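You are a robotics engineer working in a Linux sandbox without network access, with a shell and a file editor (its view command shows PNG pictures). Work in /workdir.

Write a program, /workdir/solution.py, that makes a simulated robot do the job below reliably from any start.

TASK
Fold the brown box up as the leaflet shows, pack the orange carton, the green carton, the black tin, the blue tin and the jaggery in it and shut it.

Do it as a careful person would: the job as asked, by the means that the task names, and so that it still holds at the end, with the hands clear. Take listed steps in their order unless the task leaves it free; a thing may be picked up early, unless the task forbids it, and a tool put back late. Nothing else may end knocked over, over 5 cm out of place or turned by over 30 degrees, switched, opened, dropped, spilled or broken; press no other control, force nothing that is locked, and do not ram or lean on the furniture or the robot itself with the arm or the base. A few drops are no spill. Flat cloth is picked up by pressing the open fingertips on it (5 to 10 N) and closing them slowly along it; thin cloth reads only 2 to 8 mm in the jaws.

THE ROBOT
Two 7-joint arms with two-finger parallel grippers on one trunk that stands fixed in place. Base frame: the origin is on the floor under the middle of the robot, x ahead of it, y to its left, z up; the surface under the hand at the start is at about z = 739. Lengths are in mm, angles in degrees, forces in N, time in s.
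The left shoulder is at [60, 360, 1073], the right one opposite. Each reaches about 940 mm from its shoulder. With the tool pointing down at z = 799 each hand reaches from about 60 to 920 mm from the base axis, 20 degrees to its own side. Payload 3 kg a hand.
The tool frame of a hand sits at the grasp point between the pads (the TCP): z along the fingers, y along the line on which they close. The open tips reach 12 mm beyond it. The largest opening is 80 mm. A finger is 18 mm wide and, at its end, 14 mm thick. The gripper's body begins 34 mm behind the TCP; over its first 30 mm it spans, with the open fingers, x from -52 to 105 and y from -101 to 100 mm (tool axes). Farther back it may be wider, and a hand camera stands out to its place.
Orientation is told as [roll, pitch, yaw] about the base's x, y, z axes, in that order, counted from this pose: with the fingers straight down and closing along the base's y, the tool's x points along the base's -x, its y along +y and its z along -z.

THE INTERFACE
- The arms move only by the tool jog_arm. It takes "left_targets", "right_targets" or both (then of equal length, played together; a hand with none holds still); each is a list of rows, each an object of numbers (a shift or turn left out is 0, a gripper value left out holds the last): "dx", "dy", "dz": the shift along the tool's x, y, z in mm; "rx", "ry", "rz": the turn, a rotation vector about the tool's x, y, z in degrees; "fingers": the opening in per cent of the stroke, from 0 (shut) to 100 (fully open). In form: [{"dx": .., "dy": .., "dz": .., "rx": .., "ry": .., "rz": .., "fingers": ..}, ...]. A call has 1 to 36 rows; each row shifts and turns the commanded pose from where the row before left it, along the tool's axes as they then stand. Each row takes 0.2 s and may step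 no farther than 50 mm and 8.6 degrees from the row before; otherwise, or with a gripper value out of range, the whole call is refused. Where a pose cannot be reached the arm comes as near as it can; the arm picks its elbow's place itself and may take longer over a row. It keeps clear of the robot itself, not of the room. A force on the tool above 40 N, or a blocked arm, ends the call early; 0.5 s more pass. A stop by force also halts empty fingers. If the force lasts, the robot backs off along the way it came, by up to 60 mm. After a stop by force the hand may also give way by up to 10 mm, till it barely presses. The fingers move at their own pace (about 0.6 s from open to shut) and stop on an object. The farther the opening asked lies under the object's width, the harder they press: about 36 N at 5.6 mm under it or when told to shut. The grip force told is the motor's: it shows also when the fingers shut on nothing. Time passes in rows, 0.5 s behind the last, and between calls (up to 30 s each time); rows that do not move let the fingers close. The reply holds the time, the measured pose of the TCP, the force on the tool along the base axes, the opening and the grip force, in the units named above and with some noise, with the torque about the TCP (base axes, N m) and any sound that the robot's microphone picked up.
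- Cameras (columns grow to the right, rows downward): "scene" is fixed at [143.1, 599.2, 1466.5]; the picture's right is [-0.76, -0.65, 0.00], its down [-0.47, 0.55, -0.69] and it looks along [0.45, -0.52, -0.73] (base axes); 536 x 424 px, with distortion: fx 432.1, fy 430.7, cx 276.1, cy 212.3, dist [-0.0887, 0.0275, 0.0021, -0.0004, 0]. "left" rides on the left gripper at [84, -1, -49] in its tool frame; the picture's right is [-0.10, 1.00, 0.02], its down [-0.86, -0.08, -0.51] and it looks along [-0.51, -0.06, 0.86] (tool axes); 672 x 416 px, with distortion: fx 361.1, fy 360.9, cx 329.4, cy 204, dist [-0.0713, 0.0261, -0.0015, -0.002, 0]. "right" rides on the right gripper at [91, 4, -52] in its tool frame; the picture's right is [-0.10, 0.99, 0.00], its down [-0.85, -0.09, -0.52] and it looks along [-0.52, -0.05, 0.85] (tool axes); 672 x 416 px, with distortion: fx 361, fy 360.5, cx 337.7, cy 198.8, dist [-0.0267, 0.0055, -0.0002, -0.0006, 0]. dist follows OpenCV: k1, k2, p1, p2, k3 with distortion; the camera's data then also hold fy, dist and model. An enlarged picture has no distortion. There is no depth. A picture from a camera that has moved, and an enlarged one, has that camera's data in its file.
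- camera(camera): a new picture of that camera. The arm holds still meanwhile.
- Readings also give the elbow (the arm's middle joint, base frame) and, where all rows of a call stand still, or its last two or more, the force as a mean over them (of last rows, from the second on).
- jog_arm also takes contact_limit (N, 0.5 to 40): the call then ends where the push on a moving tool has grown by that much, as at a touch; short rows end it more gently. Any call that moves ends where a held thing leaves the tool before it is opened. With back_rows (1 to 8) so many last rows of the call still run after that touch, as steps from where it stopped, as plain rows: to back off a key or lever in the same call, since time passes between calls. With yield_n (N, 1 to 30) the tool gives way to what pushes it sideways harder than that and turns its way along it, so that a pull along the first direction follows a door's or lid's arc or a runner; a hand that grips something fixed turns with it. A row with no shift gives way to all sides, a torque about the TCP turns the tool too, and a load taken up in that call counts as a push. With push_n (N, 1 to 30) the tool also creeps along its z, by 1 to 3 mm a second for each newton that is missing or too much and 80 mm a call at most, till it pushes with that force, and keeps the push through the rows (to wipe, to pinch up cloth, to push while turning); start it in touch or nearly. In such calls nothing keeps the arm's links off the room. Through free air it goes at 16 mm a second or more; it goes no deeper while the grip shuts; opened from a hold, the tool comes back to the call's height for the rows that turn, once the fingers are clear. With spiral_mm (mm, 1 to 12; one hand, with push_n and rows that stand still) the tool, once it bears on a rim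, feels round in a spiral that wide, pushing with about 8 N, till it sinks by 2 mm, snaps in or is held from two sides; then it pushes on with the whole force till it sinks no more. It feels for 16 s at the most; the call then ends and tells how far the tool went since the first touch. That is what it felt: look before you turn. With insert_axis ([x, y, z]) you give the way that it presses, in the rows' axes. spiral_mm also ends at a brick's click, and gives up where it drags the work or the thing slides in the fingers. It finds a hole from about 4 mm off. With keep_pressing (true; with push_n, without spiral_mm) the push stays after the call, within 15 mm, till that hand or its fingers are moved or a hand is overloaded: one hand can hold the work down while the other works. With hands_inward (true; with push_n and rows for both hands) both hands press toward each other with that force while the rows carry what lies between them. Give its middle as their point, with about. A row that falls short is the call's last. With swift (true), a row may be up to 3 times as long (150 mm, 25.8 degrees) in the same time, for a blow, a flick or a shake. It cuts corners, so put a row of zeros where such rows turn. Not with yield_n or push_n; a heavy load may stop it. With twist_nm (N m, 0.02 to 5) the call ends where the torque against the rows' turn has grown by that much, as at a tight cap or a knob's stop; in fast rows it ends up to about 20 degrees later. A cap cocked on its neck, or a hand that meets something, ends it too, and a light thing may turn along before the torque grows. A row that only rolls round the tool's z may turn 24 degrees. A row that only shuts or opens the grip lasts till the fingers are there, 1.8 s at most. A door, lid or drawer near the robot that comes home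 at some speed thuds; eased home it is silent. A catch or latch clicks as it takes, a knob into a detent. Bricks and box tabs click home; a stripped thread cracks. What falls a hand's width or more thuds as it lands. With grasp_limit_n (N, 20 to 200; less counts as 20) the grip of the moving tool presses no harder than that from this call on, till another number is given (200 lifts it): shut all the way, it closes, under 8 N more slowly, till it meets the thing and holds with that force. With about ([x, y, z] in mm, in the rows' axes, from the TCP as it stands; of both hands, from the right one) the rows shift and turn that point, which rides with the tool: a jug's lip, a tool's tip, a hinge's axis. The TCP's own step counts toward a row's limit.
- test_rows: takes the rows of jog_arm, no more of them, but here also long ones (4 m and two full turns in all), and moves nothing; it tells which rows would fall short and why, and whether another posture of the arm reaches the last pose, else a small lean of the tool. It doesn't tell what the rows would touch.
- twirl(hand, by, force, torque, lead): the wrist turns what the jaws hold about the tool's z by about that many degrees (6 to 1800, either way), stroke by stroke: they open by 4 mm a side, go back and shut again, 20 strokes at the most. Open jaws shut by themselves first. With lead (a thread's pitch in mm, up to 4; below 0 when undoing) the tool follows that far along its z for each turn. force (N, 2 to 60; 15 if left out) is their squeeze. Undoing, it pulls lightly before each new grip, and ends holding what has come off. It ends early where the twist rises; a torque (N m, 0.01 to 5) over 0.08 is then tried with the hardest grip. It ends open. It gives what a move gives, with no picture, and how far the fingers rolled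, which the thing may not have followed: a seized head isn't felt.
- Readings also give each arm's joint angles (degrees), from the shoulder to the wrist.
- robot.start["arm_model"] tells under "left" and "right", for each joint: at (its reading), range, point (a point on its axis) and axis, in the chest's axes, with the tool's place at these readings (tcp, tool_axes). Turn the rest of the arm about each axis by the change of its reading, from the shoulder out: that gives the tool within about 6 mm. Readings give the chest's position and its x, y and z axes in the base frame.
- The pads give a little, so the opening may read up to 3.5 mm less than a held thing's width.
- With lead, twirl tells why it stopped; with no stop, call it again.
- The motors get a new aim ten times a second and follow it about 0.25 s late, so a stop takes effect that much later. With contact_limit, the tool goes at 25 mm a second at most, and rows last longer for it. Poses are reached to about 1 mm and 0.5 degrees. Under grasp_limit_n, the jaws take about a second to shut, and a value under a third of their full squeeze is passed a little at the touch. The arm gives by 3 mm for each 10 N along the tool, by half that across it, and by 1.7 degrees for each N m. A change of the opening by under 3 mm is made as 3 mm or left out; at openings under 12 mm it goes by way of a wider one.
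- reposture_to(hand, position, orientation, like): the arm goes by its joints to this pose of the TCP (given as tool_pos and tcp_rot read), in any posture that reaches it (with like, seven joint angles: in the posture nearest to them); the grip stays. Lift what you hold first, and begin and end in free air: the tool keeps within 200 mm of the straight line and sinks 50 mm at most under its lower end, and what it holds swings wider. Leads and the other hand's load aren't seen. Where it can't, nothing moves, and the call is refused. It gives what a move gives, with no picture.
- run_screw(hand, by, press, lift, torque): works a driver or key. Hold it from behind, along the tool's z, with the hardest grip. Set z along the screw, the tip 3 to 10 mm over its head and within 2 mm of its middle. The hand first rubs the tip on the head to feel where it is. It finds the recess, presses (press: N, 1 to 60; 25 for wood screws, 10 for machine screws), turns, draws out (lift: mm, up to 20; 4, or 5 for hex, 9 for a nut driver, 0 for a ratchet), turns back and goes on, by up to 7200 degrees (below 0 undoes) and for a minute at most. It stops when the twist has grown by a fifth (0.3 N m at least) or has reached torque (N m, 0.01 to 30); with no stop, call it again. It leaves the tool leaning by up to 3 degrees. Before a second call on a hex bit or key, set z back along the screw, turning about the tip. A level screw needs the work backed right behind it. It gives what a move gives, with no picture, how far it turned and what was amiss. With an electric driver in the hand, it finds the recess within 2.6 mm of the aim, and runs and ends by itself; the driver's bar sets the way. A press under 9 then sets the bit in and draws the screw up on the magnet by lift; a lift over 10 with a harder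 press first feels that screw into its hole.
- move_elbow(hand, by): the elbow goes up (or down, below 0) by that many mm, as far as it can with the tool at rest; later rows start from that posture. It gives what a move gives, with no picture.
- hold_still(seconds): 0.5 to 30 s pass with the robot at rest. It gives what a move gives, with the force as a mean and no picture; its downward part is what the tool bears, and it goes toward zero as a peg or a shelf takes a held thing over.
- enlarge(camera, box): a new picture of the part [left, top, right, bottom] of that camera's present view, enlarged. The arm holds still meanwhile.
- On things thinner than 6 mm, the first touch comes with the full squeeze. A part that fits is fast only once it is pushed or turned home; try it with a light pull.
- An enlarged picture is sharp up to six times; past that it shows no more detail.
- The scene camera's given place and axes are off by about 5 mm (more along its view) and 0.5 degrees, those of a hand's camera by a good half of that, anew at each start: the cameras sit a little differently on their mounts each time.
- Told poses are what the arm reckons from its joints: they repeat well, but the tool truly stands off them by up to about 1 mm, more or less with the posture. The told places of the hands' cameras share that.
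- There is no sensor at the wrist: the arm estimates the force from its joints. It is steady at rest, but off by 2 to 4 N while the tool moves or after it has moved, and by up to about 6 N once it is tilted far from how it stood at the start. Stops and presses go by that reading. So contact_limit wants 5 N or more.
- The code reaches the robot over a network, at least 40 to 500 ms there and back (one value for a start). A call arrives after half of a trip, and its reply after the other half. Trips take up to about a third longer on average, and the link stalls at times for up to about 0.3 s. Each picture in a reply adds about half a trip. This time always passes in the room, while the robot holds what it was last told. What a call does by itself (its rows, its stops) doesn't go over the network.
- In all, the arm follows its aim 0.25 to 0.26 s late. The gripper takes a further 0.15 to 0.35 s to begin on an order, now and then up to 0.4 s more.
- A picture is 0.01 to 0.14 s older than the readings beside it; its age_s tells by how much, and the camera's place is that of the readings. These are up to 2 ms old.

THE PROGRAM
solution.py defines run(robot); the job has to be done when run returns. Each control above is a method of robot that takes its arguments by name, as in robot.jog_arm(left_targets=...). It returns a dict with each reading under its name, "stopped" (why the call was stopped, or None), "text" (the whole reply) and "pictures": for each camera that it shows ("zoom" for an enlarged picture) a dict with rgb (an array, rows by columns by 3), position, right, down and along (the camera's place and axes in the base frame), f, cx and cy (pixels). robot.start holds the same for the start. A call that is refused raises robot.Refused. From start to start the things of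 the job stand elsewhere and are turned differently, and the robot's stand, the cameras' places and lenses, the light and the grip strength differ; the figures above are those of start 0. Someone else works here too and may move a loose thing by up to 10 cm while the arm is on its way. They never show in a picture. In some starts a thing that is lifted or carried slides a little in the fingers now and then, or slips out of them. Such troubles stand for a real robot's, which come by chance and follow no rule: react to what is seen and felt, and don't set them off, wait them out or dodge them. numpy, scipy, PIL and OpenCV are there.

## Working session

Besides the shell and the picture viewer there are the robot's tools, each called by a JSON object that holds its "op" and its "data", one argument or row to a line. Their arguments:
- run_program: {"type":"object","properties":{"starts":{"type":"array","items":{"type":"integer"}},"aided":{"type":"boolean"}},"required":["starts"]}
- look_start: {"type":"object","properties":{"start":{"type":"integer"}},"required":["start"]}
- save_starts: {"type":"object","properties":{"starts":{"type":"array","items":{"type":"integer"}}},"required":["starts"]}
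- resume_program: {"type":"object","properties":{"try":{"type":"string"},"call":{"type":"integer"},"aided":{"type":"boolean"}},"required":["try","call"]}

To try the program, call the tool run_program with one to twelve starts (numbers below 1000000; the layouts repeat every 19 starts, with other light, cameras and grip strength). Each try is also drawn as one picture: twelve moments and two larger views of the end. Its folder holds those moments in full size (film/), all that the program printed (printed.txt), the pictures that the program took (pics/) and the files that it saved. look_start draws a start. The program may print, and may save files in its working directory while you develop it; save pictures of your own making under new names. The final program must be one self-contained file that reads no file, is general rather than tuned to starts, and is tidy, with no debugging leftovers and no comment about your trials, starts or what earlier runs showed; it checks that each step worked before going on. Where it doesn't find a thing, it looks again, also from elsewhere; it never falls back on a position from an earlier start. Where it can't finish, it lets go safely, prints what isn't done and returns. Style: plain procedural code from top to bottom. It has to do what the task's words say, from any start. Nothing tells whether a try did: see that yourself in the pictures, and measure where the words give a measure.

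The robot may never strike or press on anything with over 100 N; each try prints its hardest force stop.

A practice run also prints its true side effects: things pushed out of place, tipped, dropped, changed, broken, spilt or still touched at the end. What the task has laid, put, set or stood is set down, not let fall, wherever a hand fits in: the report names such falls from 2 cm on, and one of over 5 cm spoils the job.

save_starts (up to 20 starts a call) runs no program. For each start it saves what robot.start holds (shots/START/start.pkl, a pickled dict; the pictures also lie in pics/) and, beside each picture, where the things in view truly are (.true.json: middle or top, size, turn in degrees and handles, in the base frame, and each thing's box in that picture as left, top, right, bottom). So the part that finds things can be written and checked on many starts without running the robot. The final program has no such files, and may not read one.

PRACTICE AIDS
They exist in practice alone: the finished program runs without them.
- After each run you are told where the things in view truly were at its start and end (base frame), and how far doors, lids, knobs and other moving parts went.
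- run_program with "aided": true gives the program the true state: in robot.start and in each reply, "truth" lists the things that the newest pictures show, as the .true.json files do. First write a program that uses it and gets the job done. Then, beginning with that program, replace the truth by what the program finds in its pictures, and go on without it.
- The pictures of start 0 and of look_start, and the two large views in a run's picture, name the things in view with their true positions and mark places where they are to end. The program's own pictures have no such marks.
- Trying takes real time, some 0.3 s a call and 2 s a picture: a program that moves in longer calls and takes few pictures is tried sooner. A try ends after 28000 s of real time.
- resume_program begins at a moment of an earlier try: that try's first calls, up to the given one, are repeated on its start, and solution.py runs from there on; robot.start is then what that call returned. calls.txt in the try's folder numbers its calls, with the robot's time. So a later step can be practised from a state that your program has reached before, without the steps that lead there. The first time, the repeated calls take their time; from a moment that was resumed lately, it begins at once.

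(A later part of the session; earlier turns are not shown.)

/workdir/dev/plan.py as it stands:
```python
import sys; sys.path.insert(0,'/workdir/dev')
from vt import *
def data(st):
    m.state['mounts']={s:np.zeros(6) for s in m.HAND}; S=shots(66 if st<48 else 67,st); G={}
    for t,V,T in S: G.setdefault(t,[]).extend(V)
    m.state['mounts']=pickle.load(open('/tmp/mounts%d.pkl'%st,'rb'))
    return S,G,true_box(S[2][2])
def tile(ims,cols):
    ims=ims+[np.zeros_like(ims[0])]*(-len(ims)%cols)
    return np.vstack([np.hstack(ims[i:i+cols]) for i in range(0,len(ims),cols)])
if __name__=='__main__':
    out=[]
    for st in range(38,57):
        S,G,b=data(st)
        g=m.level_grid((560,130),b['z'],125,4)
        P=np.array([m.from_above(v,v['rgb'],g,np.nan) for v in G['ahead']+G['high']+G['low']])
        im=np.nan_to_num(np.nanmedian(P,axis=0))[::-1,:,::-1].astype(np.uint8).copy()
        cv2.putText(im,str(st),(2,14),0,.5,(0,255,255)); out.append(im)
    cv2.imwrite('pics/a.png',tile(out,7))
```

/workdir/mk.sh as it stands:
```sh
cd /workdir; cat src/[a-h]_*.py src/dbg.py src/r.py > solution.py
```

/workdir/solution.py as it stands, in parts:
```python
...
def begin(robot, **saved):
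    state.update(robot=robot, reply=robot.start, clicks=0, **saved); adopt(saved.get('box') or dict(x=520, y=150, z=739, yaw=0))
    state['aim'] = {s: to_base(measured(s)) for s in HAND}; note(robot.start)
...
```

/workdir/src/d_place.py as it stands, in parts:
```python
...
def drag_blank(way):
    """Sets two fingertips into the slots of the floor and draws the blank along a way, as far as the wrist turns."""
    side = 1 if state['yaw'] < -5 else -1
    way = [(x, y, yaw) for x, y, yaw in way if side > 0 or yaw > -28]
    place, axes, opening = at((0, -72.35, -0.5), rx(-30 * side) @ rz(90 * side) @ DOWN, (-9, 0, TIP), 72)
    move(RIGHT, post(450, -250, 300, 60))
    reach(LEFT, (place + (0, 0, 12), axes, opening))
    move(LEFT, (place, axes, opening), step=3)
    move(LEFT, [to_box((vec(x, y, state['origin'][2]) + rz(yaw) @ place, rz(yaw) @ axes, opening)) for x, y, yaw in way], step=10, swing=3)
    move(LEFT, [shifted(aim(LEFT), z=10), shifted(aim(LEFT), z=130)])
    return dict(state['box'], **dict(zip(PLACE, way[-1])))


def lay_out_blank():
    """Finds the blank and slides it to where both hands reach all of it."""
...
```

```bash
cd /workdir/dev; cat res.py logs.py; echo ------; cat kin.py; echo ------; cat fake.py; echo -----; cat dry.py; echo -----; cat slack.py; echo ----; cat ear.py
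```

```text
"""python dev/res.py run start call  (body on stdin) -> src/r.py that resumes with the saved state"""
import sys,pickle,numpy as np,os,textwrap
run,st,n=map(int,sys.argv[1:4]); S=None
with open('/workdir/runs/%03d_start%d/state.pkl'%(run,st),'rb') as f:
    while True:
        try: k,s=pickle.load(f)
        except EOFError: break
        if k<=n or S is None: S=s
r=lambda a: 'vec(%s)'%','.join('%.3f'%x for x in a)
open('/workdir/src/r.py','w').write('def run(robot):\n    begin(robot, box=%r, mounts={-1:%s,1:%s}, card=%s)\n    try:\n%s\n    except RuntimeError as e: print("FAILED", str(e)[:90]); peek("stop", 1)\n'%({k:round(float(v),2) for k,v in S['box'].items()},r(S['mounts'][-1]),r(S['mounts'][1]),r(S['card']),textwrap.indent(sys.stdin.read(),' '*8)))
os.system('sh /workdir/mk.sh')
import pickle,glob,numpy as np,sys
sys.path.insert(0,'/workdir')
import solution as m
def load(n,start='*'):
    f=glob.glob('/workdir/runs/%03d_start%s/log.pkl'%(n,start))[0]; out=[]
    with open(f,'rb') as h:
        while True:
            try: out.append(pickle.load(h))
            except EOFError: return out
def tell(L,ks):
    for k in ks:
        r=L[k]
        if 'left_tool_pos' not in r: continue
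        m.state.update(reply=r,origin=r['frame'][0],yaw=r['frame'][1]); m.DBG['n']=k; m.show('',*m.HAND)
if __name__=='__main__': tell(load(int(sys.argv[1]),sys.argv[2]),eval(sys.argv[3]))
------
import numpy as np
from scipy.spatial.transform import Rotation as Rot
DHA=[0,0,0,82.5,-82.5,0,88]; DHD=[0,0,316,0,384,0,0]; AL=np.radians([0,-90,90,90,-90,90,90])
LO=np.radians([-164,-99,-164,-174,-164,1,-164]); HI=np.radians([164,99,164,-6,164,213,164])
MIR={'left':np.diag([1,-1,1.]),'right':np.eye(3)}
HOME=np.radians([0,0,0,-130,0,130,45])
def to_q(j): return np.radians([j[0],j[1],j[2],-j[3],j[4],180-j[5],j[6]+45])
def to_j(q):
    q=np.degrees(q); return np.array([q[0],q[1],q[2],-q[3],q[4],180-q[5],q[6]-45])
def frames(q):
    T=np.eye(4); T[:3,3]=[60,-360,1073.]; out=[]
    for i in range(7):
        ca,sa,c,s=np.cos(AL[i]),np.sin(AL[i]),np.cos(q[i]),np.sin(q[i])
        T=T@np.array([[c,-s,0,DHA[i]],[s*ca,c*ca,-sa,-sa*DHD[i]],[s*sa,c*sa,ca,ca*DHD[i]],[0,0,0,1]]); out.append(T)
    c=np.sqrt(.5)
    out.append(T@np.array([[-c,-c,0,0],[c,-c,0,0],[0,0,1,207],[0,0,0,1]]))
    return out
def ik(h,q,p,R,it=40):
    p=MIR[h]@p; R=MIR[h]@R@MIR[h]; q=q.copy()
    for k in range(it):
        F=frames(q); E=F[7]
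        e=np.r_[(p-E[:3,3])/300,Rot.from_matrix(R@E[:3,:3].T).as_rotvec()]
        if np.abs(e).max()<2e-4: break
        J=np.array([np.r_[np.cross(T[:3,2],E[:3,3]-T[:3,3])/300,T[:3,2]] for T in F[:7]]).T
        dq=J.T@np.linalg.solve(J@J.T+1e-3*np.eye(6),e)
        dq*=min(1,0.2/np.abs(dq).max())
        q=np.clip(q+dq,LO,HI)
    return q,np.linalg.norm(e[:3])*300+np.degrees(np.linalg.norm(e[3:]))
SPH=[(0,[0,-60,0],62),(0,[0,0,-130],58),(1,[0,0,60],62),(1,[0,-130,0],58),(2,[0,0,-70],56),(2,[82,55,0],58),(3,[0,0,55],58),(3,[-82,70,0],58),
(4,[0,0,-230],57),(4,[0,40,-180],48),(4,[0,75,-130],36),(4,[0,88,-80],36),(4,[0,92,-40],38),(4,[0,80,0],52),(4,[0,40,0],52),
(5,[0,0,5],50),(5,[44,0,10],48),(5,[88,50,0],46),(5,[88,15,0],45),(5,[88,-20,0],45),(5,[88,-45,0],45),
(6,[0,0,68],45),(6,[0,0,90],45),(6,[40,40,80],30),(6,[52,52,84],24)]
HSPH=[([0,y,z],r) for y in (-80,-55,-28,0,28,55,80) for z,r in ((-54,22),(-80,25))]+[([-41,y,z],17) for y in (-12,12) for z in (-48,-64)]+[([90,0,-57],24),([50,0,-72],10),([0,0,0],16),([0,0,-20],18)]
def spheres(h,q):
    F=frames(q); L=SPH+[(7,c,r) for c,r in HSPH]
    return np.array([F[i][:3,:3]@c+F[i][:3,3] for i,c,r in L])@MIR[h],np.array([r for i,c,r in L]),[l[0] for l in L]
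def gap(ql,qr):
    a,ra,la=spheres('left',ql); b,rb,lb=spheres('right',qr)
    d=np.linalg.norm(a[:,None]-b,axis=2)-ra[:,None]-rb
    i,j=np.unravel_index(d.argmin(),d.shape)
    return round(d.min()),la[i]+1,lb[j]+1
def solve(h,p,R):
    q=HOME
    DOWN=np.diag([-1.,1,-1])
    q,e=ik(h,q,p,DOWN)
    v=Rot.from_matrix(R@DOWN.T).as_rotvec()
    for t in np.linspace(0.1,1,10): q,e=ik(h,q,p,Rot.from_rotvec(v*t).as_matrix()@DOWN)
    return q,e
def near(h,p,R,like):
    """posture nearest to like (joint readings)"""
    q,e=solve(h,p,R); l=to_q(like)
    for k in range(25):
        F=frames(q); E=F[7]
        J=np.array([np.r_[np.cross(T[:3,2],E[:3,3]-T[:3,3])/300,T[:3,2]] for T in F[:7]]).T
        n=np.linalg.svd(J)[2][-1]; s=np.clip(0.7*n@(l-q),-.2,.2)
        if abs(s)<3e-3: break
        q,e=ik(h,q+s*n,p,R)
    return q,e
------
"""kinematic stand-in for the robot: reach, joint limits and arm gap only"""
import numpy as np, sys
sys.path.insert(0,'/workdir/dev')
from kin import *
DOWN=np.diag([-1.,1,-1])
class Fake:
    class Refused(Exception): pass
    def __init__(s,c,yaw,jl=(17.1,3,5.3,123.4,-.3,53.6,22.6),jr=(-2.5,-9,.4,134.1,.1,55,-2.2)):
        s.q={'left':to_q(jl),'right':to_q(jr)}; s.g={'left':80,'right':80}
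        s.aim={h:s.fk(h) for h in s.q}; s.c=c; s.yaw=yaw; s.reset(); s.start=s.reply()
    def reset(s): s.w={'gap':(999,0,0),'left':0,'right':0,'lim':(99,'',0)}
    def fk(s,h):
        E=frames(s.q[h])[7]; return MIR[h]@E[:3,3],MIR[h]@E[:3,:3]@MIR[h]
    def reply(s):
        r={'text':'','stopped':None,'clock':0,'pictures':{'scene':dict(position=np.array([143,599,1466.]),right=[-.76,-.65,0],down=[-.47,.55,-.69],along=[.45,-.52,-.73],f=432,cx=276,cy=212)},
           'truth':[dict(name='brown box',centre=np.array(s.c,float),yaw=s.yaw,tilt=0)]}
        for h in s.q:
            p,R=s.aim[h]
            r.update({h+'_tool_pos':p,h+'_tcp_rot':Rot.from_matrix(R@DOWN).as_euler('xyz',degrees=True),h+'_ft_force':np.zeros(3),h+'_torque':np.zeros(3),h+'_opening':s.g[h],h+'_joint angles':to_j(s.q[h])})
        return r
    def check(s):
        g=gap(s.q['left'],s.q['right'])
        if g<s.w['gap']: s.w['gap']=g; s.w['where']=' '.join(str(((s.aim[h][0]-s.c)@Rot.from_euler('z',s.yaw,degrees=True).as_matrix()).round().astype(int)) for h in s.q)
        for h in s.q:
            m=np.degrees(np.minimum(s.q[h]-LO,HI-s.q[h])); m[3]=min(m[3],-np.degrees(s.q[h][3])-30)
            s.w['lim']=min(s.w['lim'],(round(m.min()),h[0],int(m.argmin())+1))
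    def jog_arm(s,left_targets=None,right_targets=None,**k):
        W={h:w for h,w in(('left',left_targets),('right',right_targets)) if w}
        for i in range(len(next(iter(W.values())))):
            for h in W:
                w=W[h][i]; p,R=s.aim[h]
                s.aim[h]=p+R@[w['dx'],w['dy'],w['dz']],R@Rot.from_rotvec(np.radians([w['rx'],w['ry'],w['rz']])).as_matrix()
                s.q[h],e=ik(h,s.q[h],*s.aim[h],it=15); s.w[h]=max(s.w[h],round(e))
                if 'fingers' in w: s.g[h]=w['fingers']*.8
            s.check()
        return s.reply()
    def reposture_to(s,hand,position,orientation,like):
        s.aim[hand]=np.array(position),Rot.from_euler('xyz',orientation,degrees=True).as_matrix()@DOWN
        s.q[hand],e=near(hand,*s.aim[hand],like); s.w[hand]=max(s.w[hand],round(e)); s.check(); return s.reply()
    def hold_still(s,**k): return s.reply()
    camera=enlarge=hold_still
    def tell(s):
        w=s.w; s.reset()
        return 'gap %3d(%d,%d) lim %2d%s%d'%(w['gap']+w['lim'])+(w.get('where','') if w['gap'][0]<12 else '')+''.join(' SHORT %s %d'%(h[0],w[h]) for h in s.q if w[h]>1)
-----
import sys; sys.path.insert(0,'/workdir'); sys.path.insert(0,'/workdir/dev')
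import io, contextlib
from fake import *
import solution as m
from multiprocessing import Pool
def go(a):
    m.DBG['log']='/dev/null'; f=Fake((a[0],a[1],740),a[2]); out=[]
    def mark(t):
        w=f.w; s=f.tell()
        if w['gap'][0]<(14 if w['gap'][1:]==(8,8) else 22) or w['lim'][0]<8 or 'SHORT' in s: out.append(t+' '+s)
    m.mark=mark; m.require=lambda *a: None
    m.true_folds=lambda: m.state.update(folds={'back wall':44,'lid':2})
    with contextlib.redirect_stdout(io.StringIO()):
        m.begin(f); m.true_frame(); m.move_hands({s:(m.vec(s*190,0,300),m.rz(90+45*s)@m.DOWN,60) for s in m.HAND}); m.take_posture(1); m.take_posture(-1); m.withdraw(1); m.withdraw(-1); f.reset(); eval(sys.argv[2] if len(sys.argv)>2 else 'job()', vars(m))
    return '%s %s'%(a,' | '.join(out))
if __name__=='__main__':
    with Pool(2) as p: print('\n'.join(p.map(go,eval(sys.argv[1]))))
-----
import sys; sys.path.insert(0,'/workdir'); sys.path.insert(0,'/workdir/dev')
import io, contextlib
from fake import *
import solution as m
m.DBG['log']='/dev/null'; f=Fake((470,165,740),-76); P=[]; PH=[]
f.check=lambda: P.append(m.to_box(f.aim['right']+(0,)))
def mark(t): PH.append((t,list(P))); P.clear()
m.mark=mark; m.require=lambda *a: None; m.peek=lambda t:mark(t)
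m.true_folds=lambda: m.state.update(folds={'back wall':44,'lid':2})
with contextlib.redirect_stdout(io.StringIO()):
    m.begin(f); m.true_frame(); m.move_hands({s:(m.vec(s*190,0,300),m.rz(90+45*s)@m.DOWN,60) for s in m.HAND}); m.job()
G=eval(sys.argv[1]); print(G)
for t,Q in PH:
    if not Q: continue
    row=[]
    for x,y,a in G:
        m.state.update(origin=m.vec(x,y,735),yaw=a); sl=[]
        for q in Q:
            p,R,_=m.to_base(q); d=(p-207*R[:,2]-(60,-360,1073))@R; sl.append(719-np.hypot(np.hypot(d[0],d[1])-88,d[2]))
        row.append((min(sl),Q[np.argmin(sl)][0]))
    if min(r[0] for r in row)<35: print('%-6s'%t,' '.join('%4d'%r[0] for r in row),row[0][1].round())
----
import sys; sys.path.insert(0,'/workdir/dev')
from logs import *
from kin import *
from solution import *
for st,k in ((9,124),(9,144),(5,115),(5,119)):
    r=load(74,st)[k]
    if 'left_joint angles' in r: jl,jr=r['left_joint angles'],r['right_joint angles']; print(st,k,np.round(jl),np.round(jr),gap(to_q(jl),to_q(jr)),frames(to_q(jr))[4][:3,3].round(),frames(to_q(jr))[3][:3,3].round())
corners = np.array([(x, k * y, z) for x in (-9, 9) for k in (-1, 1) for y, z in ((14, TIP), (19, -10))])
def push(angle,lean,hand,s=-1,end=-1):
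    along, normal = vec(-s * sind(angle), end * cosd(angle), 0), vec(s * cosd(angle), end * sind(angle), 0)
    axes = ry(s * np.interp(angle, (-30,20,60, 120), (lean,14,14, 0))) @ rx(np.interp(angle, (0, 60, 90, 120), (0, 10, 10, 0)) * (end < 0)) @ outward(hand)
    body = corners @ axes.T
    return (vec(s * 91.5, end * 75.8, np.interp(angle, (0, 90, 130), (7, 8, 12)) - body[:, 2].min())+ (np.interp(angle, (20, 90), (52, 42)) - TIP * axes[:, 2] @ along) * along + (1.5 - (body @ normal).min()) * normal), axes, 0
for g in ((436,189,-74),(446,220,-73),(475,160,-76)):
    adopt(dict(x=g[0],y=g[1],z=745,yaw=g[2])); print(g)
    for L in ([-52,46,44,126,-44,23,-50],[-93,60,85,126,-80,44,-56]):
        ql,e=near('left',*to_base(heel(-1,108,200,0,15))[:2],L); print(' left',to_j(ql).round())
        for like in ([45,56,36,78,-40,70,-16],[70,45,0,80,0,60,-30],[100,60,-50,80,50,70,-60],[20,75,70,80,-70,80,0]):
            for lean in (14,0):
                q,e=near('right',*to_base(push(-55,lean,1))[:2],like); j=to_j(q).round(); G=[]
                for a in (-55,-30,0,20,40,60,90,120): q,e=ik('right',q,*to_base(push(a,lean,1))[:2]); G.append(gap(ql,q)[0])
                print('  ',j,lean,G)
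    for like in ([-93,28,85,142,-42,44,-56],[-100,70,90,160,-90,70,-50]):
        q,e=near('left',*to_base(push(0,14,-1))[:2],like); print(' by left',to_j(q).round(),round(e))
```

```bash
cd /workdir/dev; cat plan2.py; echo ----; cat cal.py; echo ----; cat sv.py; echo; cat ../runs/074_start13/printed.txt | cut -c1-170 | head -50
```

```text
import sys; sys.path.insert(0,'/workdir/dev')
from plan import *
from multiprocessing import Pool
def go(st):
    S,G,b=data(st); m.state.update(origin=m.vec(b['x'],b['y'],b['z']),yaw=b['yaw']); V=G['ahead']+G['high']+G['low']
    t0=time.time(); room,edge=m.map_table(V); t1=time.time(); way=m.plan_slide(room,edge); t2=time.time()
    g=m.level_grid(m.MAP_MIDDLE,b['z'],167,3)
    im=np.nan_to_num(np.nanmedian([m.from_above(v,v['rgb'],g,np.nan) for v in V],axis=0))[:,:,::-1].astype(np.uint8).copy()
    im[np.abs(m.map_value(room,g))<5]=(0,0,255); im[np.abs((g-edge[0])@edge[1])<2]=(255,255,0)
    O=m.box_model()[4][~m.box_model()[3]]; cl=[]
    for k,(x,y,a) in enumerate(way):
        P=O@m.rz(a).T+(x,y,0); cl.append(m.map_value(room,P).min())
        if k%4==3:
            for u,w in (P[:,:2]-m.MAP_MIDDLE)/3+167: cv2.circle(im,(int(u),int(w)),int(k==11),(0,255,0) if k==11 else (255,255,255),-1)
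    im=im[::-1].copy(); cv2.putText(im,str(st),(2,14),0,.5,(0,255,255))
    return im,'%d %.1f %.1f goal %s clear %.0f end %.0f hands %.0f edge %.0f'%(st,t1-t0,t2-t1,way[-1],min(cl),cl[-1],m.map_value(room,m.HANDS_ROOM@m.rz(a).T+(x,y,0)).min(),(m.vec(x,y,0)-edge[0])@edge[1])
if __name__=='__main__':
    with Pool(2) as p: R=p.map(go,range(38,57))
    print('\n'.join(r[1] for r in R)); cv2.imwrite('pics/a.png',tile([r[0] for r in R],5))
----
import sys; sys.path.insert(0,'/workdir/dev')
from vt import *
from multiprocessing import Pool
def go(st):
    m.state['mounts']={s:np.zeros(6) for s in m.HAND}; S=shots(66 if st<48 else 67,st); G={}
    for t,V,T in S: G.setdefault(t,[]).extend(V)
    tb=true_box(S[2][2])
    t0=time.time()
    V=G['ahead']+G['high']
    b=m.search_box(dict(x=520,y=150,z=739,yaw=0),V,280,180); s='%d %.0fs search %s'%(st,time.time()-t0,diff(tb|b,tb))
    b=m.fit_box(b,V,('x','y','z','yaw'),(14,9,5,3,2),(-1,1)); s+=' fit '+diff(tb|b,tb)
    V=V+G['low']
    b=m.fit_box(b,V,('x','y','z','yaw'),(9,5,3,2),(-1,1)); s+=' low '+diff(tb|b,tb)
    b=m.fit_box(dict(b,z=tb['z']+.3),V,('x','y','yaw'),(5,3,2,2),(-1,1)); s+=' z '+diff(tb|b,tb)
    pickle.dump(m.state['mounts'],open('/tmp/mounts%d.pkl'%st,'wb'))
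    return s+' '+' '.join('%.2f'%m.edge_marks(b,[v]).mean() for v in V)+' '+str(m.state['mounts'][-1])+str(m.state['mounts'][1])
if __name__=='__main__':
    with Pool(2) as p: print('\n'.join(p.map(go,range(38,57))))
----
import sys; sys.path.insert(0,'/workdir/dev')
from vt import *
m.state['mounts']={s:np.zeros(6) for s in m.HAND}
S=[x for x in shots(60,16) if len(x[1])==2]; T=S[-1][2]
print([x[0] for x in S])
b=true_box(S[1][2]); m.fit_box(b,S[1][1],('x','y','yaw'),(14,9,5,3,2),(-1,1)); print(m.state['mounts'])
z=b['z']
for tag,V,T in S[1:]:
    tb=dict(true_box(T),z=z); exp={k:round(tb[k]/5)*5+3 for k in FOLDS if abs(tb[k]-b.get(k,0))>6}
    t0=time.time(); b=m.read_box([dict(b,**exp),b],V,exp); print(tag,'%.1fs %.2f'%(time.time()-t0,m.edge_marks(b,V).mean()),diff(b,tb))

23 t48 box 603,268,19 m0.98 err 0,0,0,0
32 t69 box 610,281,-2 m0.98 err 1,0,0,-0
41 t89 box 628,253,-20 m0.97 err 1,0,0,0
50 t114 box 576,243,-55 m0.92 err 0,0,0,0
59 t138 box 563,214,-86 m0.95 err 1,1,0,0
70 t156 box 563,214,-86 m0.97 err 1,1,0,0
90 t201 box 563,213,-86 m0.97 err -0,1,0,0 RS=12
109 t240 box 564,213,-85 m0.97 err 1,1,0,1 RS=17 LS=17
128 t284 box 565,214,-85 m0.92 err 1,1,0,-0 RS=89 RFE=-22 RBE=-23
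147 t326 box 566,214,-85 m0.86 err 1,1,0,-0 LS=91 LFE=-30 LBE=-31
168 t373 box 566,215,-85 m0.88 err 1,1,0,-0 LS=85 LFE=92
188 t417 box 567,215,-85 m0.89 err 1,0,0,-0 RS=81 RFE=91
202 t444 box 566,216,-85 m0.87 err 1,1,0,-0 FW=20
  217 heard: click, click
231 t512 box 565,216,-85 m0.89 err 1,1,0,1 FW=88 WT=87/83 IW=76/96
251 t559 box 566,216,-85 m0.89 err 2,1,0,1 RBE=95
272 t607 box 565,216,-85 m0.88 err 1,1,0,1 LBE=95
  289 !! right hand out of reac .. row 17: joint 7 at its end (1 is at the shoulder); short by 2.0 mm and 4.0 degrees)
  291 !! right hand out of reac .. row 1: joint 7 at its end (1 is at the shoulder); short by 5.0 mm and 6.0 degrees)
  310 !! right hand out of reac .. row 8: the arm is stretched; short by 3.0 mm and 5.0 degrees)
  311 !! right hand out of reac .. row 1: the arm is stretched; short by 3.0 mm and 4.0 degrees)
  312 !! right hand out of reac .. row 1: the arm is stretched; short by 4.0 mm and 4.0 degrees)
  313 !! right hand out of reac .. row 1: the arm is stretched; short by 4.0 mm and 4.0 degrees)
  314 !! right hand out of reac .. row 1: the arm is stretched; short by 8.0 mm and 7.0 degrees)
  315 !! right hand out of reac .. row 1: the arm is stretched; short by 5.0 mm and 6.0 degrees)
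  316 !! right hand out of reac .. row 1: the arm is stretched; short by 5.0 mm and 6.0 degrees)
  317 !! right hand out of reac .. row 1: the arm is stretched; short by 5.0 mm and 6.0 degrees)
  318 !! right hand out of reac .. row 1: the arm is stretched; short by 6.0 mm and 6.0 degrees)
  319 !! right hand out of reac .. row 1: the arm is stretched; short by 6.0 mm and 5.0 degrees)
  320 !! right hand out of reac .. row 1: the arm is stretched; short by 7.0 mm and 5.0 degrees)
  321 !! right hand out of reac .. row 1: the arm is stretched; short by 6.0 mm and 5.0 degrees)
  322 !! right hand out of reac .. row 1: the arm is stretched; short by 7.0 mm and 5.0 degrees)
  323 !! right hand out of reac .. row 1: the arm is stretched; short by 7.0 mm and 5.0 degrees)
  324 !! right hand out of reac .. row 1: the arm is stretched; short by 7.0 mm and 5.0 degrees)
  325 !! right hand out of reac .. row 1: the arm is stretched; short by 8.0 mm and 5.0 degrees)
  326 !! right hand out of reac .. row 1: the arm is stretched; short by 7.0 mm and 5.0 degrees)
  327 !! right hand out of reac .. row 1: the arm is stretched; short by 8.0 mm and 4.0 degrees)
  328 !! right hand out of reac .. row 1: the arm is stretched; short by 8.0 mm and 4.0 degrees)
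  329 !! right hand out of reac .. row 1: the arm is stretched; short by 8.0 mm and 4.0 degrees)
  330 !! right hand out of reac .. row 1: the arm is stretched; short by 9.0 mm and 4.0 degrees)
  331 !! right hand out of reac .. row 1: the arm is stretched; short by 9.0 mm and 4.0 degrees)
  332 !! right hand out of reac .. row 1: the arm is stretched; short by 17.0 mm and 8.0 degrees)
  retry: a pose is out of reach
333 trouble: l(-56.3,174.0,114.0)F(2,-3,3)g15.1 r(34.9,193.5,176.5)F(-1,3,-1)g2.9 box(-8,-12,3)y-2t1 LID=4 LW=171 BW=44 FL=57 LBE=93 RW=37 RBE=93 LS=91 LFE=90 RS=89 FW=90
  343 heard: thud, thud
347 t779 box 453,184,-45 m0.23 err 583,-470,699,-186 BW=72/50 LW=89/102 RW=36 FL=18/51
350 t784 box 575,216,-82 m0.14 err 705,-438,699,-223 BW=131/50 LW=35/102 RW=39 FL=14/51
353 t791 box 477,152,-85 m0.12 err 607,-502,699,-226 BW=135/50 LW=20/102 RW=45/37 FL=40/51
Not done: folding, packing, shutting (the box is not to be made out).
```

```bash
cd /workdir/dev; OMP_NUM_THREADS=1 python logs.py 74 13 "range(10,58)" | cut -c1-170 | grep -v "^$" | awk '{print}' | sed 's/ r([^)]*)F([^)]*)g[0-9.]*//' ; sed -n 14,24p ../runs/074_start13/calls.txt | cut -c1-200; for s in 9 17 5; do head -4 ../runs/074_start$s/printed.txt; done; head -3 ../runs/069_start0/printed.txt
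```

```text
10 : l(0.5,49.6,111.0)F(-0,2,-0)g0.0
11 : l(0.7,49.1,31.5)F(0,2,0)g0.0
12 : l(0.9,50.1,14.2)F(1,3,0)g0.0
13 : l(-0.3,49.6,150.3)F(0,1,-0)g0.0
14 : l(-0.4,49.4,151.5)F(-0,2,0)g0.0
15 : l(-0.8,-71.8,110.1)F(1,2,-1)g71.8
16 : l(0.3,-71.6,27.8)F(-0,2,0)g71.8
17 : l(0.6,-71.8,16.2)F(-0,5,4)g71.8
18 : l(-53.3,-29.0,17.9)F(-3,0,9)g71.5
19 : l(-51.0,-27.3,143.8)F(-0,3,-1)g71.8
20 : l(-85.5,118.1,249.8)F(-1,0,-1)g0.0
23 : l(42.7,127.6,249.8)F(-1,1,0)g0.0
24 : l(0.4,-73.2,109.3)F(-1,2,-1)g72.0
25 : l(1.0,-71.5,26.2)F(0,1,-1)g72.0
26 : l(1.0,-71.9,16.4)F(-0,2,3)g72.0
27 : l(-25.3,-61.0,18.2)F(-3,-1,7)g72.0
28 : l(-24.6,-58.7,143.4)F(-1,3,-0)g72.0
29 : l(-89.3,106.0,250.5)F(-2,0,-1)g0.0
32 : l(-13.7,121.5,250.5)F(-1,0,-0)g0.0
33 : l(0.8,-71.0,109.8)F(-2,2,0)g71.8
34 : l(0.7,-71.4,25.8)F(-1,2,-1)g71.8
35 : l(1.2,-72.0,16.8)F(-2,3,5)g71.5
36 : l(-3.2,-95.8,18.2)F(-1,0,10)g71.8
37 : l(-3.8,-93.8,143.8)F(-2,1,-1)g71.8
38 : l(-90.5,124.3,250.0)F(-2,-0,-1)g0.0
41 : l(-77.0,132.2,249.8)F(-2,1,-1)g0.0
42 : l(0.5,-74.1,109.4)F(-1,1,0)g72.2
43 : l(0.5,-73.8,26.5)F(-1,-0,0)g72.2
44 : l(1.1,-74.0,16.1)F(-2,-0,6)g72.2
45 : l(-115.7,-86.9,18.2)F(3,3,11)g72.2
46 : l(-118.1,-88.1,144.4)F(-1,1,1)g72.2
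47 : l(-164.9,44.3,250.6)F(0,-2,-0)g0.0
50 : l(-95.8,97.8,250.4)F(-1,-1,-1)g0.0
51 : l(0.4,-73.0,109.6)F(-1,-0,1)g72.2
52 : l(0.6,-73.1,25.9)F(-2,-1,-0)g72.2
53 : l(0.8,-72.8,16.2)F(-1,-2,5)g72.2
54 : l(-23.0,-90.0,17.0)F(1,5,9)g72.2
55 : l(-24.0,-92.2,144.1)F(-1,-0,-0)g72.2
56 : l(-165.5,45.7,250.5)F(-1,-0,-0)g0.0
14 25.9 s jog_arm
15 29.9 s jog_arm
16 32.5 s jog_arm
17 34.4 s jog_arm
18 35.8 s jog_arm
19 43.1 s jog_arm
20 44.6 s jog_arm
21 48.0 s jog_arm
22 48.1 s camera
23 48.5 s camera
24 53.5 s jog_arm
23 t44 box 486,244,-24 m0.98 err -1,-0,-0,0
32 t67 box 435,190,-74 m0.96 err -0,-0,-0,0
43 t86 box 434,190,-74 m0.95 err -1,-0,-0,0
63 t133 box 435,189,-74 m0.95 err -1,-0,-0,-0 RS=11
23 t42 box 533,206,-85 m0.94 err 1,1,-0,0
34 t62 box 533,206,-85 m0.91 err 1,1,-0,0
54 t104 box 533,205,-85 m0.90 err 0,0,-0,0 RS=12
73 t140 box 533,206,-85 m0.91 err 0,1,-0,0 RS=17 LS=18
23 t47 box 443,220,-74 m0.97 err -2,1,-0,0
34 t66 box 443,220,-74 m0.93 err -2,1,-0,0
54 t114 box 443,220,-74 m0.94 err -4,1,-0,-0 RS=9/12
73 t156 box 444,219,-74 m0.94 err -4,0,-0,0 RS=15/18 LS=17
23 t44 box 472,164,-77 m0.95 err -0,-1,0,0
34 t62 box 471,164,-77 m0.95 err -1,-1,0,0
54 t108 box 473,164,-77 m0.95 err -0,-0,0,-0 RS=11
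```

```bash
cd /workdir; OMP_NUM_THREADS=1 python dev/plan2.py; cat dev/plan.py | head -30
```

```text
38 0.6 0.1 goal [473.2 160.5 -76.2] clear 70 end 85 hands 64 edge 144
39 0.6 0.2 goal [479.3 161.  -75.9] clear 27 end 69 hands 50 edge 145
40 0.6 0.1 goal [478.1 158.  -74.8] clear 92 end 94 hands 115 edge 137
41 0.6 0.5 goal [468.  157.  -76.7] clear 27 end 27 hands 25 edge 190
42 0.7 0.4 goal [467.  172.2 -73.4] clear 24 end 25 hands 22 edge 173
43 0.5 0.4 goal [448.6 216.2 -76.3] clear 19 end 19 hands 1 edge 173
44 0.7 0.1 goal [481.1 160.9 -75.3] clear 31 end 70 hands 68 edge 191
45 0.7 0.3 goal [512.9 202.  -85.9] clear 24 end 26 hands 4 edge 85
46 0.8 0.3 goal [499.2 159.7 -76.6] clear 27 end 46 hands 24 edge 130
47 0.6 0.5 goal [432.8 194.1 -76.5] clear 19 end 19 hands 6 edge 175
48 0.6 0.3 goal [443.9 157.4 -75.3] clear 22 end 22 hands 19 edge 211
49 0.6 0.1 goal [473.4 158.6 -76.1] clear 27 end 32 hands 27 edge 196
50 0.5 0.3 goal [449.1 198.7 -74.9] clear 22 end 22 hands 10 edge 179
51 0.7 0.2 goal [529.9 171.6 -77.6] clear 80 end 107 hands 83 edge 91
52 0.5 0.3 goal [451.8 190.4 -74.6] clear 25 end 25 hands 12 edge 156
53 0.5 0.1 goal [471.8 156.  -76.4] clear 28 end 29 hands 26 edge 197
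54 0.6 0.1 goal [477.3 157.8 -76.1] clear 40 end 68 hands 65 edge 174
55 0.7 0.4 goal [530.8 206.9 -83.5] clear 27 end 29 hands 5 edge 78
56 0.6 0.6 goal [444.4 188.8 -72.2] clear 19 end 19 hands 10 edge 180
import sys; sys.path.insert(0,'/workdir/dev')
from vt import *
def data(st):
    m.state['mounts']={s:np.zeros(6) for s in m.HAND}; S=shots(66 if st<48 else 67,st); G={}
    for t,V,T in S: G.setdefault(t,[]).extend(V)
    m.state['mounts']=pickle.load(open('/tmp/mounts%d.pkl'%st,'rb'))
    return S,G,true_box(S[2][2])
def tile(ims,cols):
    ims=ims+[np.zeros_like(ims[0])]*(-len(ims)%cols)
    return np.vstack([np.hstack(ims[i:i+cols]) for i in range(0,len(ims),cols)])
if __name__=='__main__':
    out=[]
    for st in range(38,57):
        S,G,b=data(st)
        g=m.level_grid((560,130),b['z'],125,4)
        P=np.array([m.from_above(v,v['rgb'],g,np.nan) for v in G['ahead']+G['high']+G['low']])
        im=np.nan_to_num(np.nanmedian(P,axis=0))[::-1,:,::-1].astype(np.uint8).copy()
        cv2.putText(im,str(st),(2,14),0,.5,(0,255,255)); out.append(im)
    cv2.imwrite('pics/a.png',tile(out,7))/workdir/dev/plan2.py:8: RuntimeWarning: All-NaN slice encountered
  im=np.nan_to_num(np.nanmedian([m.from_above(v,v['rgb'],g,np.nan) for v in V],axis=0))[:,:,::-1].astype(np.uint8).copy()
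/workdir/dev/plan2.py:8: RuntimeWarning: All-NaN slice encountered
  im=np.nan_to_num(np.nanmedian([m.from_above(v,v['rgb'],g,np.nan) for v in V],axis=0))[:,:,::-1].astype(np.uint8).copy()
```

```bash
cd /workdir/dev; for s in 9 17 5; do echo $s; OMP_NUM_THREADS=1 python logs.py 74 $s "[16,17,18,25,26,27]" | cut -c1-170 | sed 's/ r([^)]*)F([^)]*)g[0-9.]*//' ; done; OMP_NUM_THREADS=1 python logs.py 69 0 "[16,17,18]" | sed 's/ r([^)]*)F([^)]*)g[0-9.]*//'; python - <<'E'
import sys; sys.path.insert(0,'/workdir/dev')
from plan import *
for st in range(38,57):
    S,G,b=data(st); print(st%19, round(b['x']),round(b['y']),round(b['yaw']),end=' | ')
E
ls ../runs/074_start13/film ../runs/074_start13/pics | head -40
```

```text
9
16 : l(-0.3,-71.0,26.4)F(1,-1,2)g71.5
17 : l(0.1,-71.5,16.3)F(-1,0,4)g71.3
18 : l(-73.6,-64.0,17.9)F(5,-0,6)g71.5
25 : l(0.3,-73.7,26.8)F(1,-0,-0)g72.4
26 : l(0.2,-74.1,17.1)F(-1,-0,5)g72.2
27 : l(-83.8,-114.1,16.7)F(-3,-3,10)g72.4
17
16 : l(0.4,-73.0,26.5)F(1,1,1)g71.6
17 : l(0.9,-72.7,15.8)F(-1,-1,4)g71.6
18 : l(34.8,-126.1,17.4)F(-1,4,11)g71.6
25 : l(-166.7,73.0,249.2)F(-0,2,1)g0.0
26 : l(-166.4,73.1,249.7)F(0,3,1)g0.0
27 : l(-166.6,73.2,274.0)F(-1,1,1)g0.0
5
16 : l(0.1,-74.2,26.6)F(-1,-2,3)g72.0
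17 : l(0.4,-73.8,17.4)F(-1,-4,9)g71.9
18 : l(7.6,-39.5,17.3)F(-3,-1,11)g71.6
25 : l(-150.2,106.8,249.8)F(-2,-2,1)g0.0
26 : l(-149.9,106.8,249.9)F(-2,-1,0)g0.0
27 : l(-150.1,106.7,274.3)F(-1,-1,-1)g0.0
16 : l(-0.3,-73.3,27.1)F(-2,-0,2)g72.5
17 : l(-0.1,-72.9,16.3)F(-1,-1,6)g72.5
18 : l(25.4,-40.2,16.0)F(-4,-2,8)g72.5
0 442 171 -88 | 1 561 181 -73 | 2 522 116 7 | 3 477 68 -133 | 4 598 171 26 | 5 405 227 -55 | 6 588 180 -26 | 7 591 204 -131 | 8 629 204 -61 | 9 524 252 5 | 10 497 96 -54 | 11 446 121 -82 | 12 377 214 -84 | 13 605 253 56 | 14 425 259 -63 | 15 457 62 -106 | 16 518 111 -86 | 17 589 204 -102 | 18 447 257 -40 | ../runs/074_start13/film:
00_0s.png
01_26s.png
02_65s.png
03_93s.png
04_141s.png
05_178s.png
06_249s.png
07_319s.png
08_448s.png
09_553s.png
10_733s.png
11_798s.png

../runs/074_start13/pics:
000_left.json
000_left.png
000_right.json
000_right.png
000_scene.json
000_scene.png
002_left.json
002_left.png
003_right.json
003_right.png
006_left.json
006_left.png
007_right.json
007_right.png
010_left.json
010_left.png
011_right.json
011_right.png
028_left.json
028_left.png
030_right.json
030_right.png
041_left.json
041_left.png
042_right.json
```

View /workdir/pics/a.png

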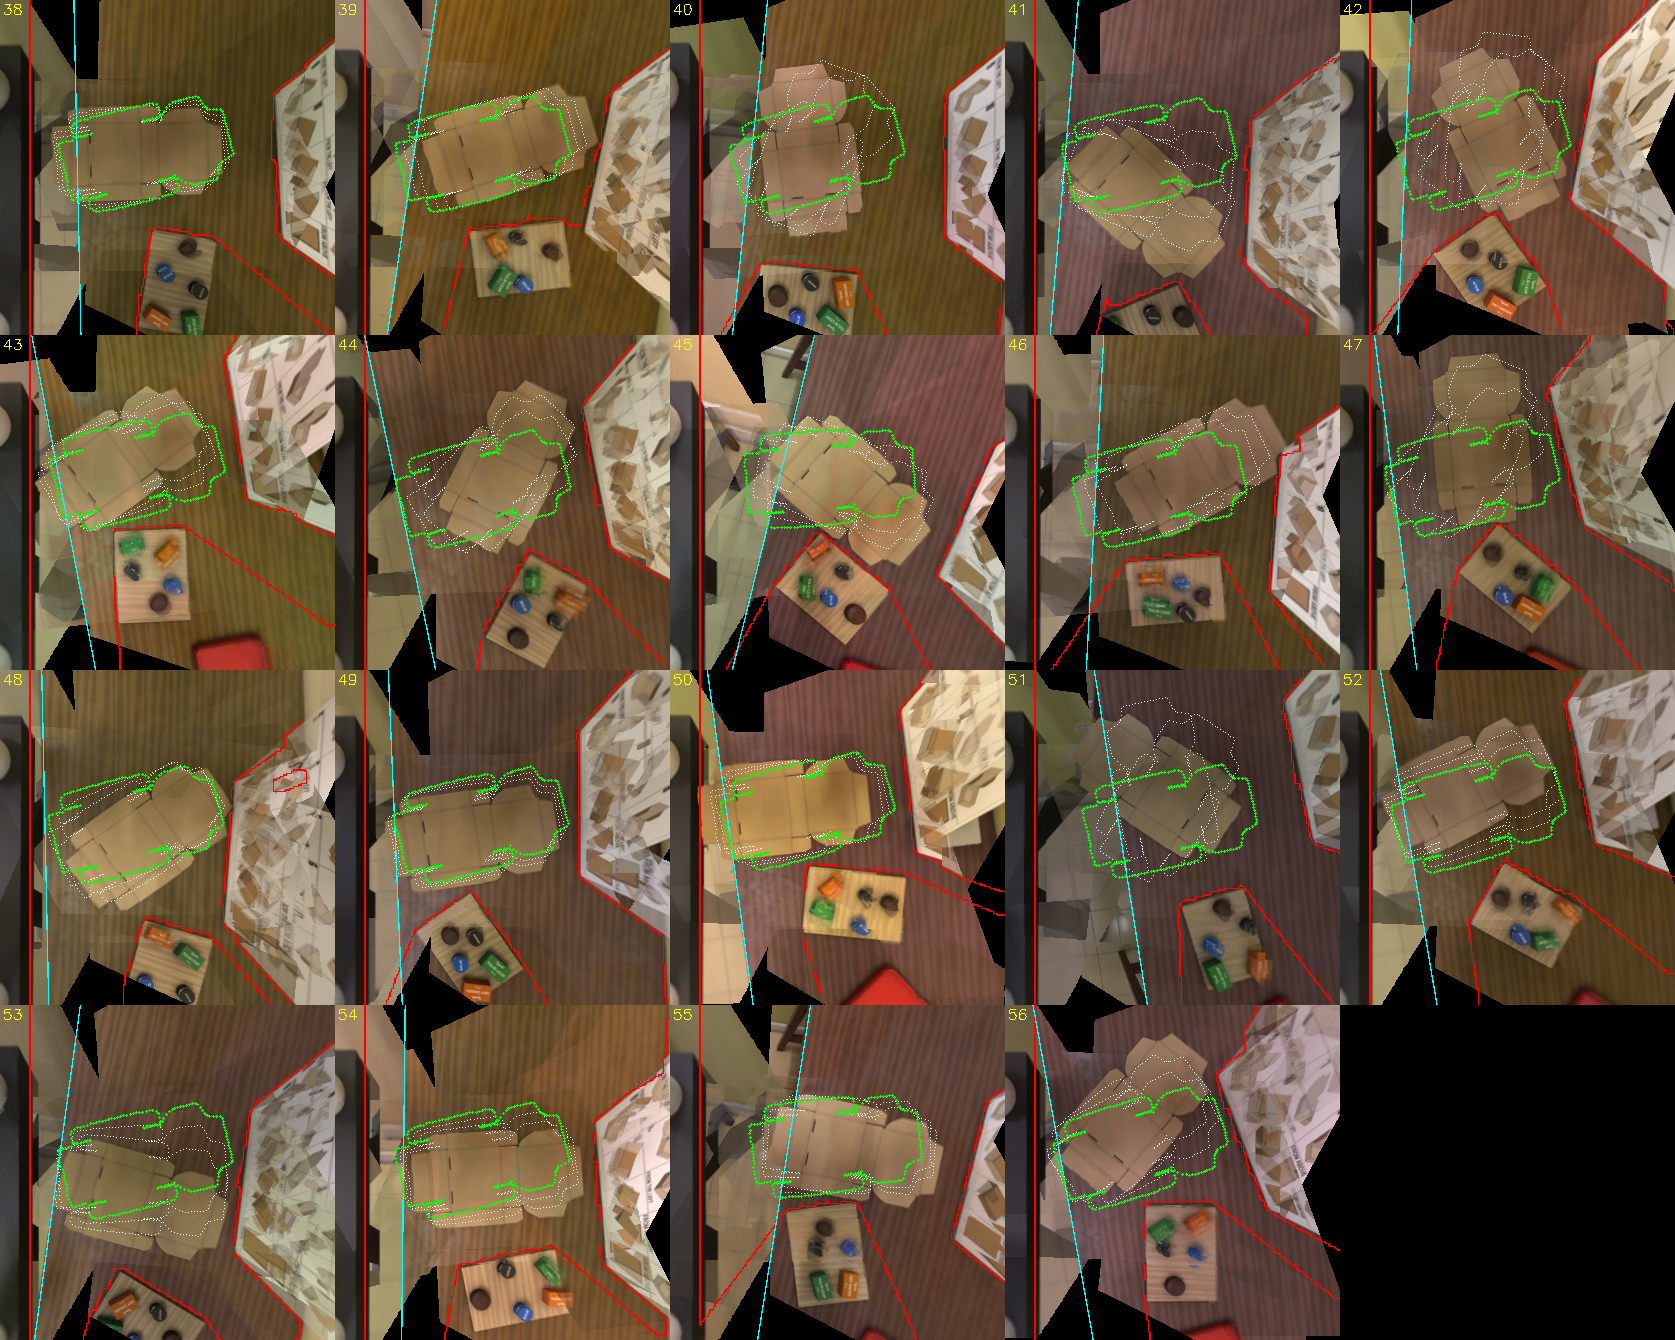

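```bash
cd /workdir; sed -i 's/at((0, -72.35, -0.5), rx(-30 \* side)/at((0, -72.35, -4), rx(-30 * side)/' src/d_place.py; cat > src/r.py <<'E'
def run(robot):
    begin(robot)
    try: lay_out_blank()
    except RuntimeError as e: print('FAILED', e)
E
sh mk.sh; grep -n "72.35" solution.py
```

```text
701:    place, axes, opening = at((0, -72.35, -4), rx(-30 * side) @ rz(90 * side) @ DOWN, (-9, 0, TIP), 72)
```

{"op": "run_program", "data": {
  "starts": [13,4],
  "aided": true
}}

```text
start 13: the program ran to its end; ended at 115 s after 52 calls; force stops 0; side effects: none; picture: runs/075_start13/film.png
truly, at the start (base frame, mm): brown box middle [606.0, 252.0, 733.0], turned 56.0 degrees; orange carton middle [835.0, -233.0, 750.0], turned 84.0 degrees; brown box inside top [604.0, 253.0, 735.0], turned 56.0 degrees; green carton middle [713.0, -264.0, 750.0], turned 114.0 degrees; black tin middle [813.0, -124.0, 750.0], turned 73.0 degrees; blue tin middle [703.0, -188.0, 750.0], turned 149.0 degrees; jaggery middle [738.0, -74.0, 750.0], turned 44.0 degrees; brown box front wall middle [692.0, 194.0, 733.0], turned to -0.0 degrees (shut 90.0, open 0.0); brown box wall top middle [716.0, 178.0, 733.0], turned to -0.0 degrees (shut 90.0, open 0.0); brown box inner wall middle [739.0, 163.0, 733.0], turned to 0.0 degrees (shut 90.0, open 0.0); brown box left front ear middle [628.0, 97.0, 733.0], turned to -0.0 degrees (shut 90.0, open 0.0); brown box left side middle [540.0, 156.0, 733.0], turned to 0.0 degrees (shut 90.0, open 0.0); brown box right front ear middle [758.0, 290.0, 733.0], turned to -0.0 degrees (shut 90.0, open 0.0); brown box right side middle [671.0, 349.0, 733.0], turned to -0.0 degrees (shut 90.0, open 0.0); brown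 box back wall middle [519.0, 311.0, 733.0], turned to -0.0 degrees (shut 90.0, open 0.0); brown box left back ear middle [454.0, 214.0, 733.0], turned to 0.0 degrees (shut 90.0, open 0.0)
truly, at the end (base frame, mm): brown box middle [562.0, 210.0, 733.0], turned -86.0 degrees; brown box inside top [564.0, 211.0, 735.0], turned -86.0 degrees; black tin middle [813.0, -124.0, 750.0], turned 73.0 degrees; jaggery middle [738.0, -74.0, 750.0], turned 44.0 degrees; brown box right side middle [570.0, 94.0, 733.0], turned to 0.1 degrees (shut 90.0, open 0.0); brown box left side middle [554.0, 327.0, 733.0], turned to 0.0 degrees (shut 90.0, open 0.0); brown box right back ear middle [673.0, 101.0, 733.0], turned to 0.0 degrees (shut 90.0, open 0.0); brown box left back ear middle [658.0, 334.0, 733.0], turned to 0.0 degrees (shut 90.0, open 0.0); brown box back wall middle [666.0, 218.0, 733.0], turned to -0.0 degrees (shut 90.0, open 0.0); brown box left front ear middle [449.0, 320.0, 733.0], turned to 0.0 degrees (shut 90.0, open 0.0); brown box right front ear middle [465.0, 87.0, 733.0], turned to 0.0 degrees (shut 90.0, open 0.0); brown box right lid wing middle [775.0, 119.0, 733.0], turned to 0.0 degrees (shut 90.0, open 0.0); brown box left lid wing middle [761.0, 330.0, 733.0], turned to 0.0 degrees (shut 90.0, open 0.0); brown box lid middle [765.0, 224.0, 733.0], turned to 0.0 degrees (shut 90.0, open 0.0); brown box front wall middle [458.0, 203.0, 733.0], turned to 0.0 degrees (shut 90.0, open 0.0); brown box wall top middle [430.0, 201.0, 733.0], turned to 0.0 degrees (shut 90.0, open 0.0)
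truly, parts that move: brown box front wall turns from 90 (shut) to 0 (open) degrees: -0 at the start, -0 to -0 on the way, 0 at the end; brown box wall top turns from 90 (shut) to 0 (open) degrees: -0 at the start, -0 to -0 on the way, 0 at the end; brown box inner wall turns from 90 (shut) to 0 (open) degrees: 0 at the start, 0 to 0 on the way, 0 at the end; brown box left front ear turns from 90 (shut) to 0 (open) degrees: -0 at the start, -0 to -0 on the way, 0 at the end; brown box left side turns from 90 (shut) to 0 (open) degrees: 0 at the start, 0 to 0 on the way, 0 at the end; brown box right front ear turns from 90 (shut) to 0 (open) degrees: -0 at the start, -0 to -0 on the way, 0 at the end; brown box right side turns from 90 (shut) to 0 (open) degrees: -0 at the start, -0 to 0.1 on the way, 0.1 at the end; brown box back wall turns from 90 (shut) to 0 (open) degrees: -0 at the start, -0.1 to -0 on the way, -0 at the end
23 t47 box 612,268,7 m0.98 err 0,0,0,1
32 t68 box 625,258,-17 m0.97 err 0,-0,0,1
41 t93 box 563,211,-86 m0.95 err 1,1,0,0
52 t114 box 563,211,-86 m0.97 err 1,1,0,0

start 4: the program ran to its end; ended at 108 s after 52 calls; force stops 0; side effects: none; picture: runs/075_start4/film.png
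truly, at the start (base frame, mm): brown box middle [598.0, 171.0, 751.0], turned 26.0 degrees; orange carton middle [561.0, -263.0, 769.0], turned -28.0 degrees; brown box inside top [598.0, 173.0, 753.0], turned 26.0 degrees; green carton middle [633.0, -197.0, 769.0], turned -103.0 degrees; black tin middle [559.0, -141.0, 768.0], turned -98.0 degrees; blue tin middle [492.0, -206.0, 768.0], turned 117.0 degrees; jaggery middle [485.0, -113.0, 768.0], turned 13.0 degrees; brown box right back ear middle [658.0, 315.0, 751.0], turned to 0.0 degrees (shut 90.0, open 0.0); brown box right side middle [703.0, 222.0, 751.0], turned to 0.0 degrees (shut 90.0, open 0.0); brown box back wall middle [553.0, 265.0, 751.0], turned to -0.0 degrees (shut 90.0, open 0.0); remedy board middle [543.0, -174.0, 754.0], turned -145.0 degrees; brown box right lid wing middle [604.0, 403.0, 751.0], turned to 0.0 degrees (shut 90.0, open 0.0); brown box lid middle [509.0, 354.0, 751.0], turned to 0.0 degrees (shut 90.0, open 0.0); brown box right front ear middle [749.0, 128.0, 751.0], turned to -0.0 degrees (shut 90.0, open 0.0); brown box front wall middle [644.0, 77.0, 751.0], turned to -0.0 degrees (shut 90.0, open 0.0); brown box left back ear middle [448.0, 214.0, 751.0], turned to 0.0 degrees (shut 90.0, open 0.0)
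truly, at the end (base frame, mm): brown box middle [467.0, 164.0, 751.0], turned -74.0 degrees; brown box inside top [468.0, 164.0, 753.0], turned -74.0 degrees; black tin middle [559.0, -141.0, 768.0], turned -98.0 degrees; jaggery middle [485.0, -113.0, 768.0], turned 13.0 degrees; brown box right side middle [499.0, 52.0, 751.0], turned to 0.0 degrees (shut 90.0, open 0.0); brown box left side middle [435.0, 276.0, 751.0], turned to 0.0 degrees (shut 90.0, open 0.0); brown box right back ear middle [599.0, 80.0, 751.0], turned to 0.0 degrees (shut 90.0, open 0.0); brown box left back ear middle [535.0, 304.0, 751.0], turned to 0.0 degrees (shut 90.0, open 0.0); brown box back wall middle [567.0, 193.0, 751.0], turned to -0.0 degrees (shut 90.0, open 0.0); brown box left front ear middle [334.0, 247.0, 751.0], turned to 0.0 degrees (shut 90.0, open 0.0); brown box right front ear middle [398.0, 23.0, 751.0], turned to 0.0 degrees (shut 90.0, open 0.0); brown box right lid wing middle [695.0, 119.0, 751.0], turned to 0.0 degrees (shut 90.0, open 0.0); brown box left lid wing middle [636.0, 323.0, 751.0], turned to 0.0 degrees (shut 90.0, open 0.0); brown box lid middle [662.0, 220.0, 751.0], turned to 0.0 degrees (shut 90.0, open 0.0); brown box front wall middle [367.0, 135.0, 751.0], turned to 0.0 degrees (shut 90.0, open 0.0); remedy board middle [543.0, -174.0, 754.0], turned -145.0 degrees
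truly, parts that move: brown box right back ear turns from 90 (shut) to 0 (open) degrees: 0 at the start, 0 to 0 on the way, 0 at the end; brown box right side turns from 90 (shut) to 0 (open) degrees: 0 at the start, 0 to 0 on the way, 0 at the end; brown box back wall turns from 90 (shut) to 0 (open) degrees: -0 at the start, -0 to -0 on the way, -0 at the end; brown box right lid wing turns from 90 (shut) to 0 (open) degrees: 0 at the start, 0 to 0 on the way, 0 at the end; brown box lid turns from 90 (shut) to 0 (open) degrees: 0 at the start, 0 to 0 on the way, 0 at the end; brown box right front ear turns from 90 (shut) to 0 (open) degrees: -0 at the start, -0 to -0 on the way, 0 at the end; brown box front wall turns from 90 (shut) to 0 (open) degrees: -0 at the start, -0 to -0 on the way, 0 at the end; brown box left back ear turns from 90 (shut) to 0 (open) degrees: 0 at the start, 0 to 0 on the way, 0 at the end
23 t47 box 539,216,-4 m0.98 err 0,-1,1,-0
32 t64 box 516,207,-26 m0.98 err -1,-1,1,0
41 t87 box 467,164,-74 m0.96 err -0,-0,1,0
52 t107 box 466,163,-74 m0.97 err -1,-1,1,0
```

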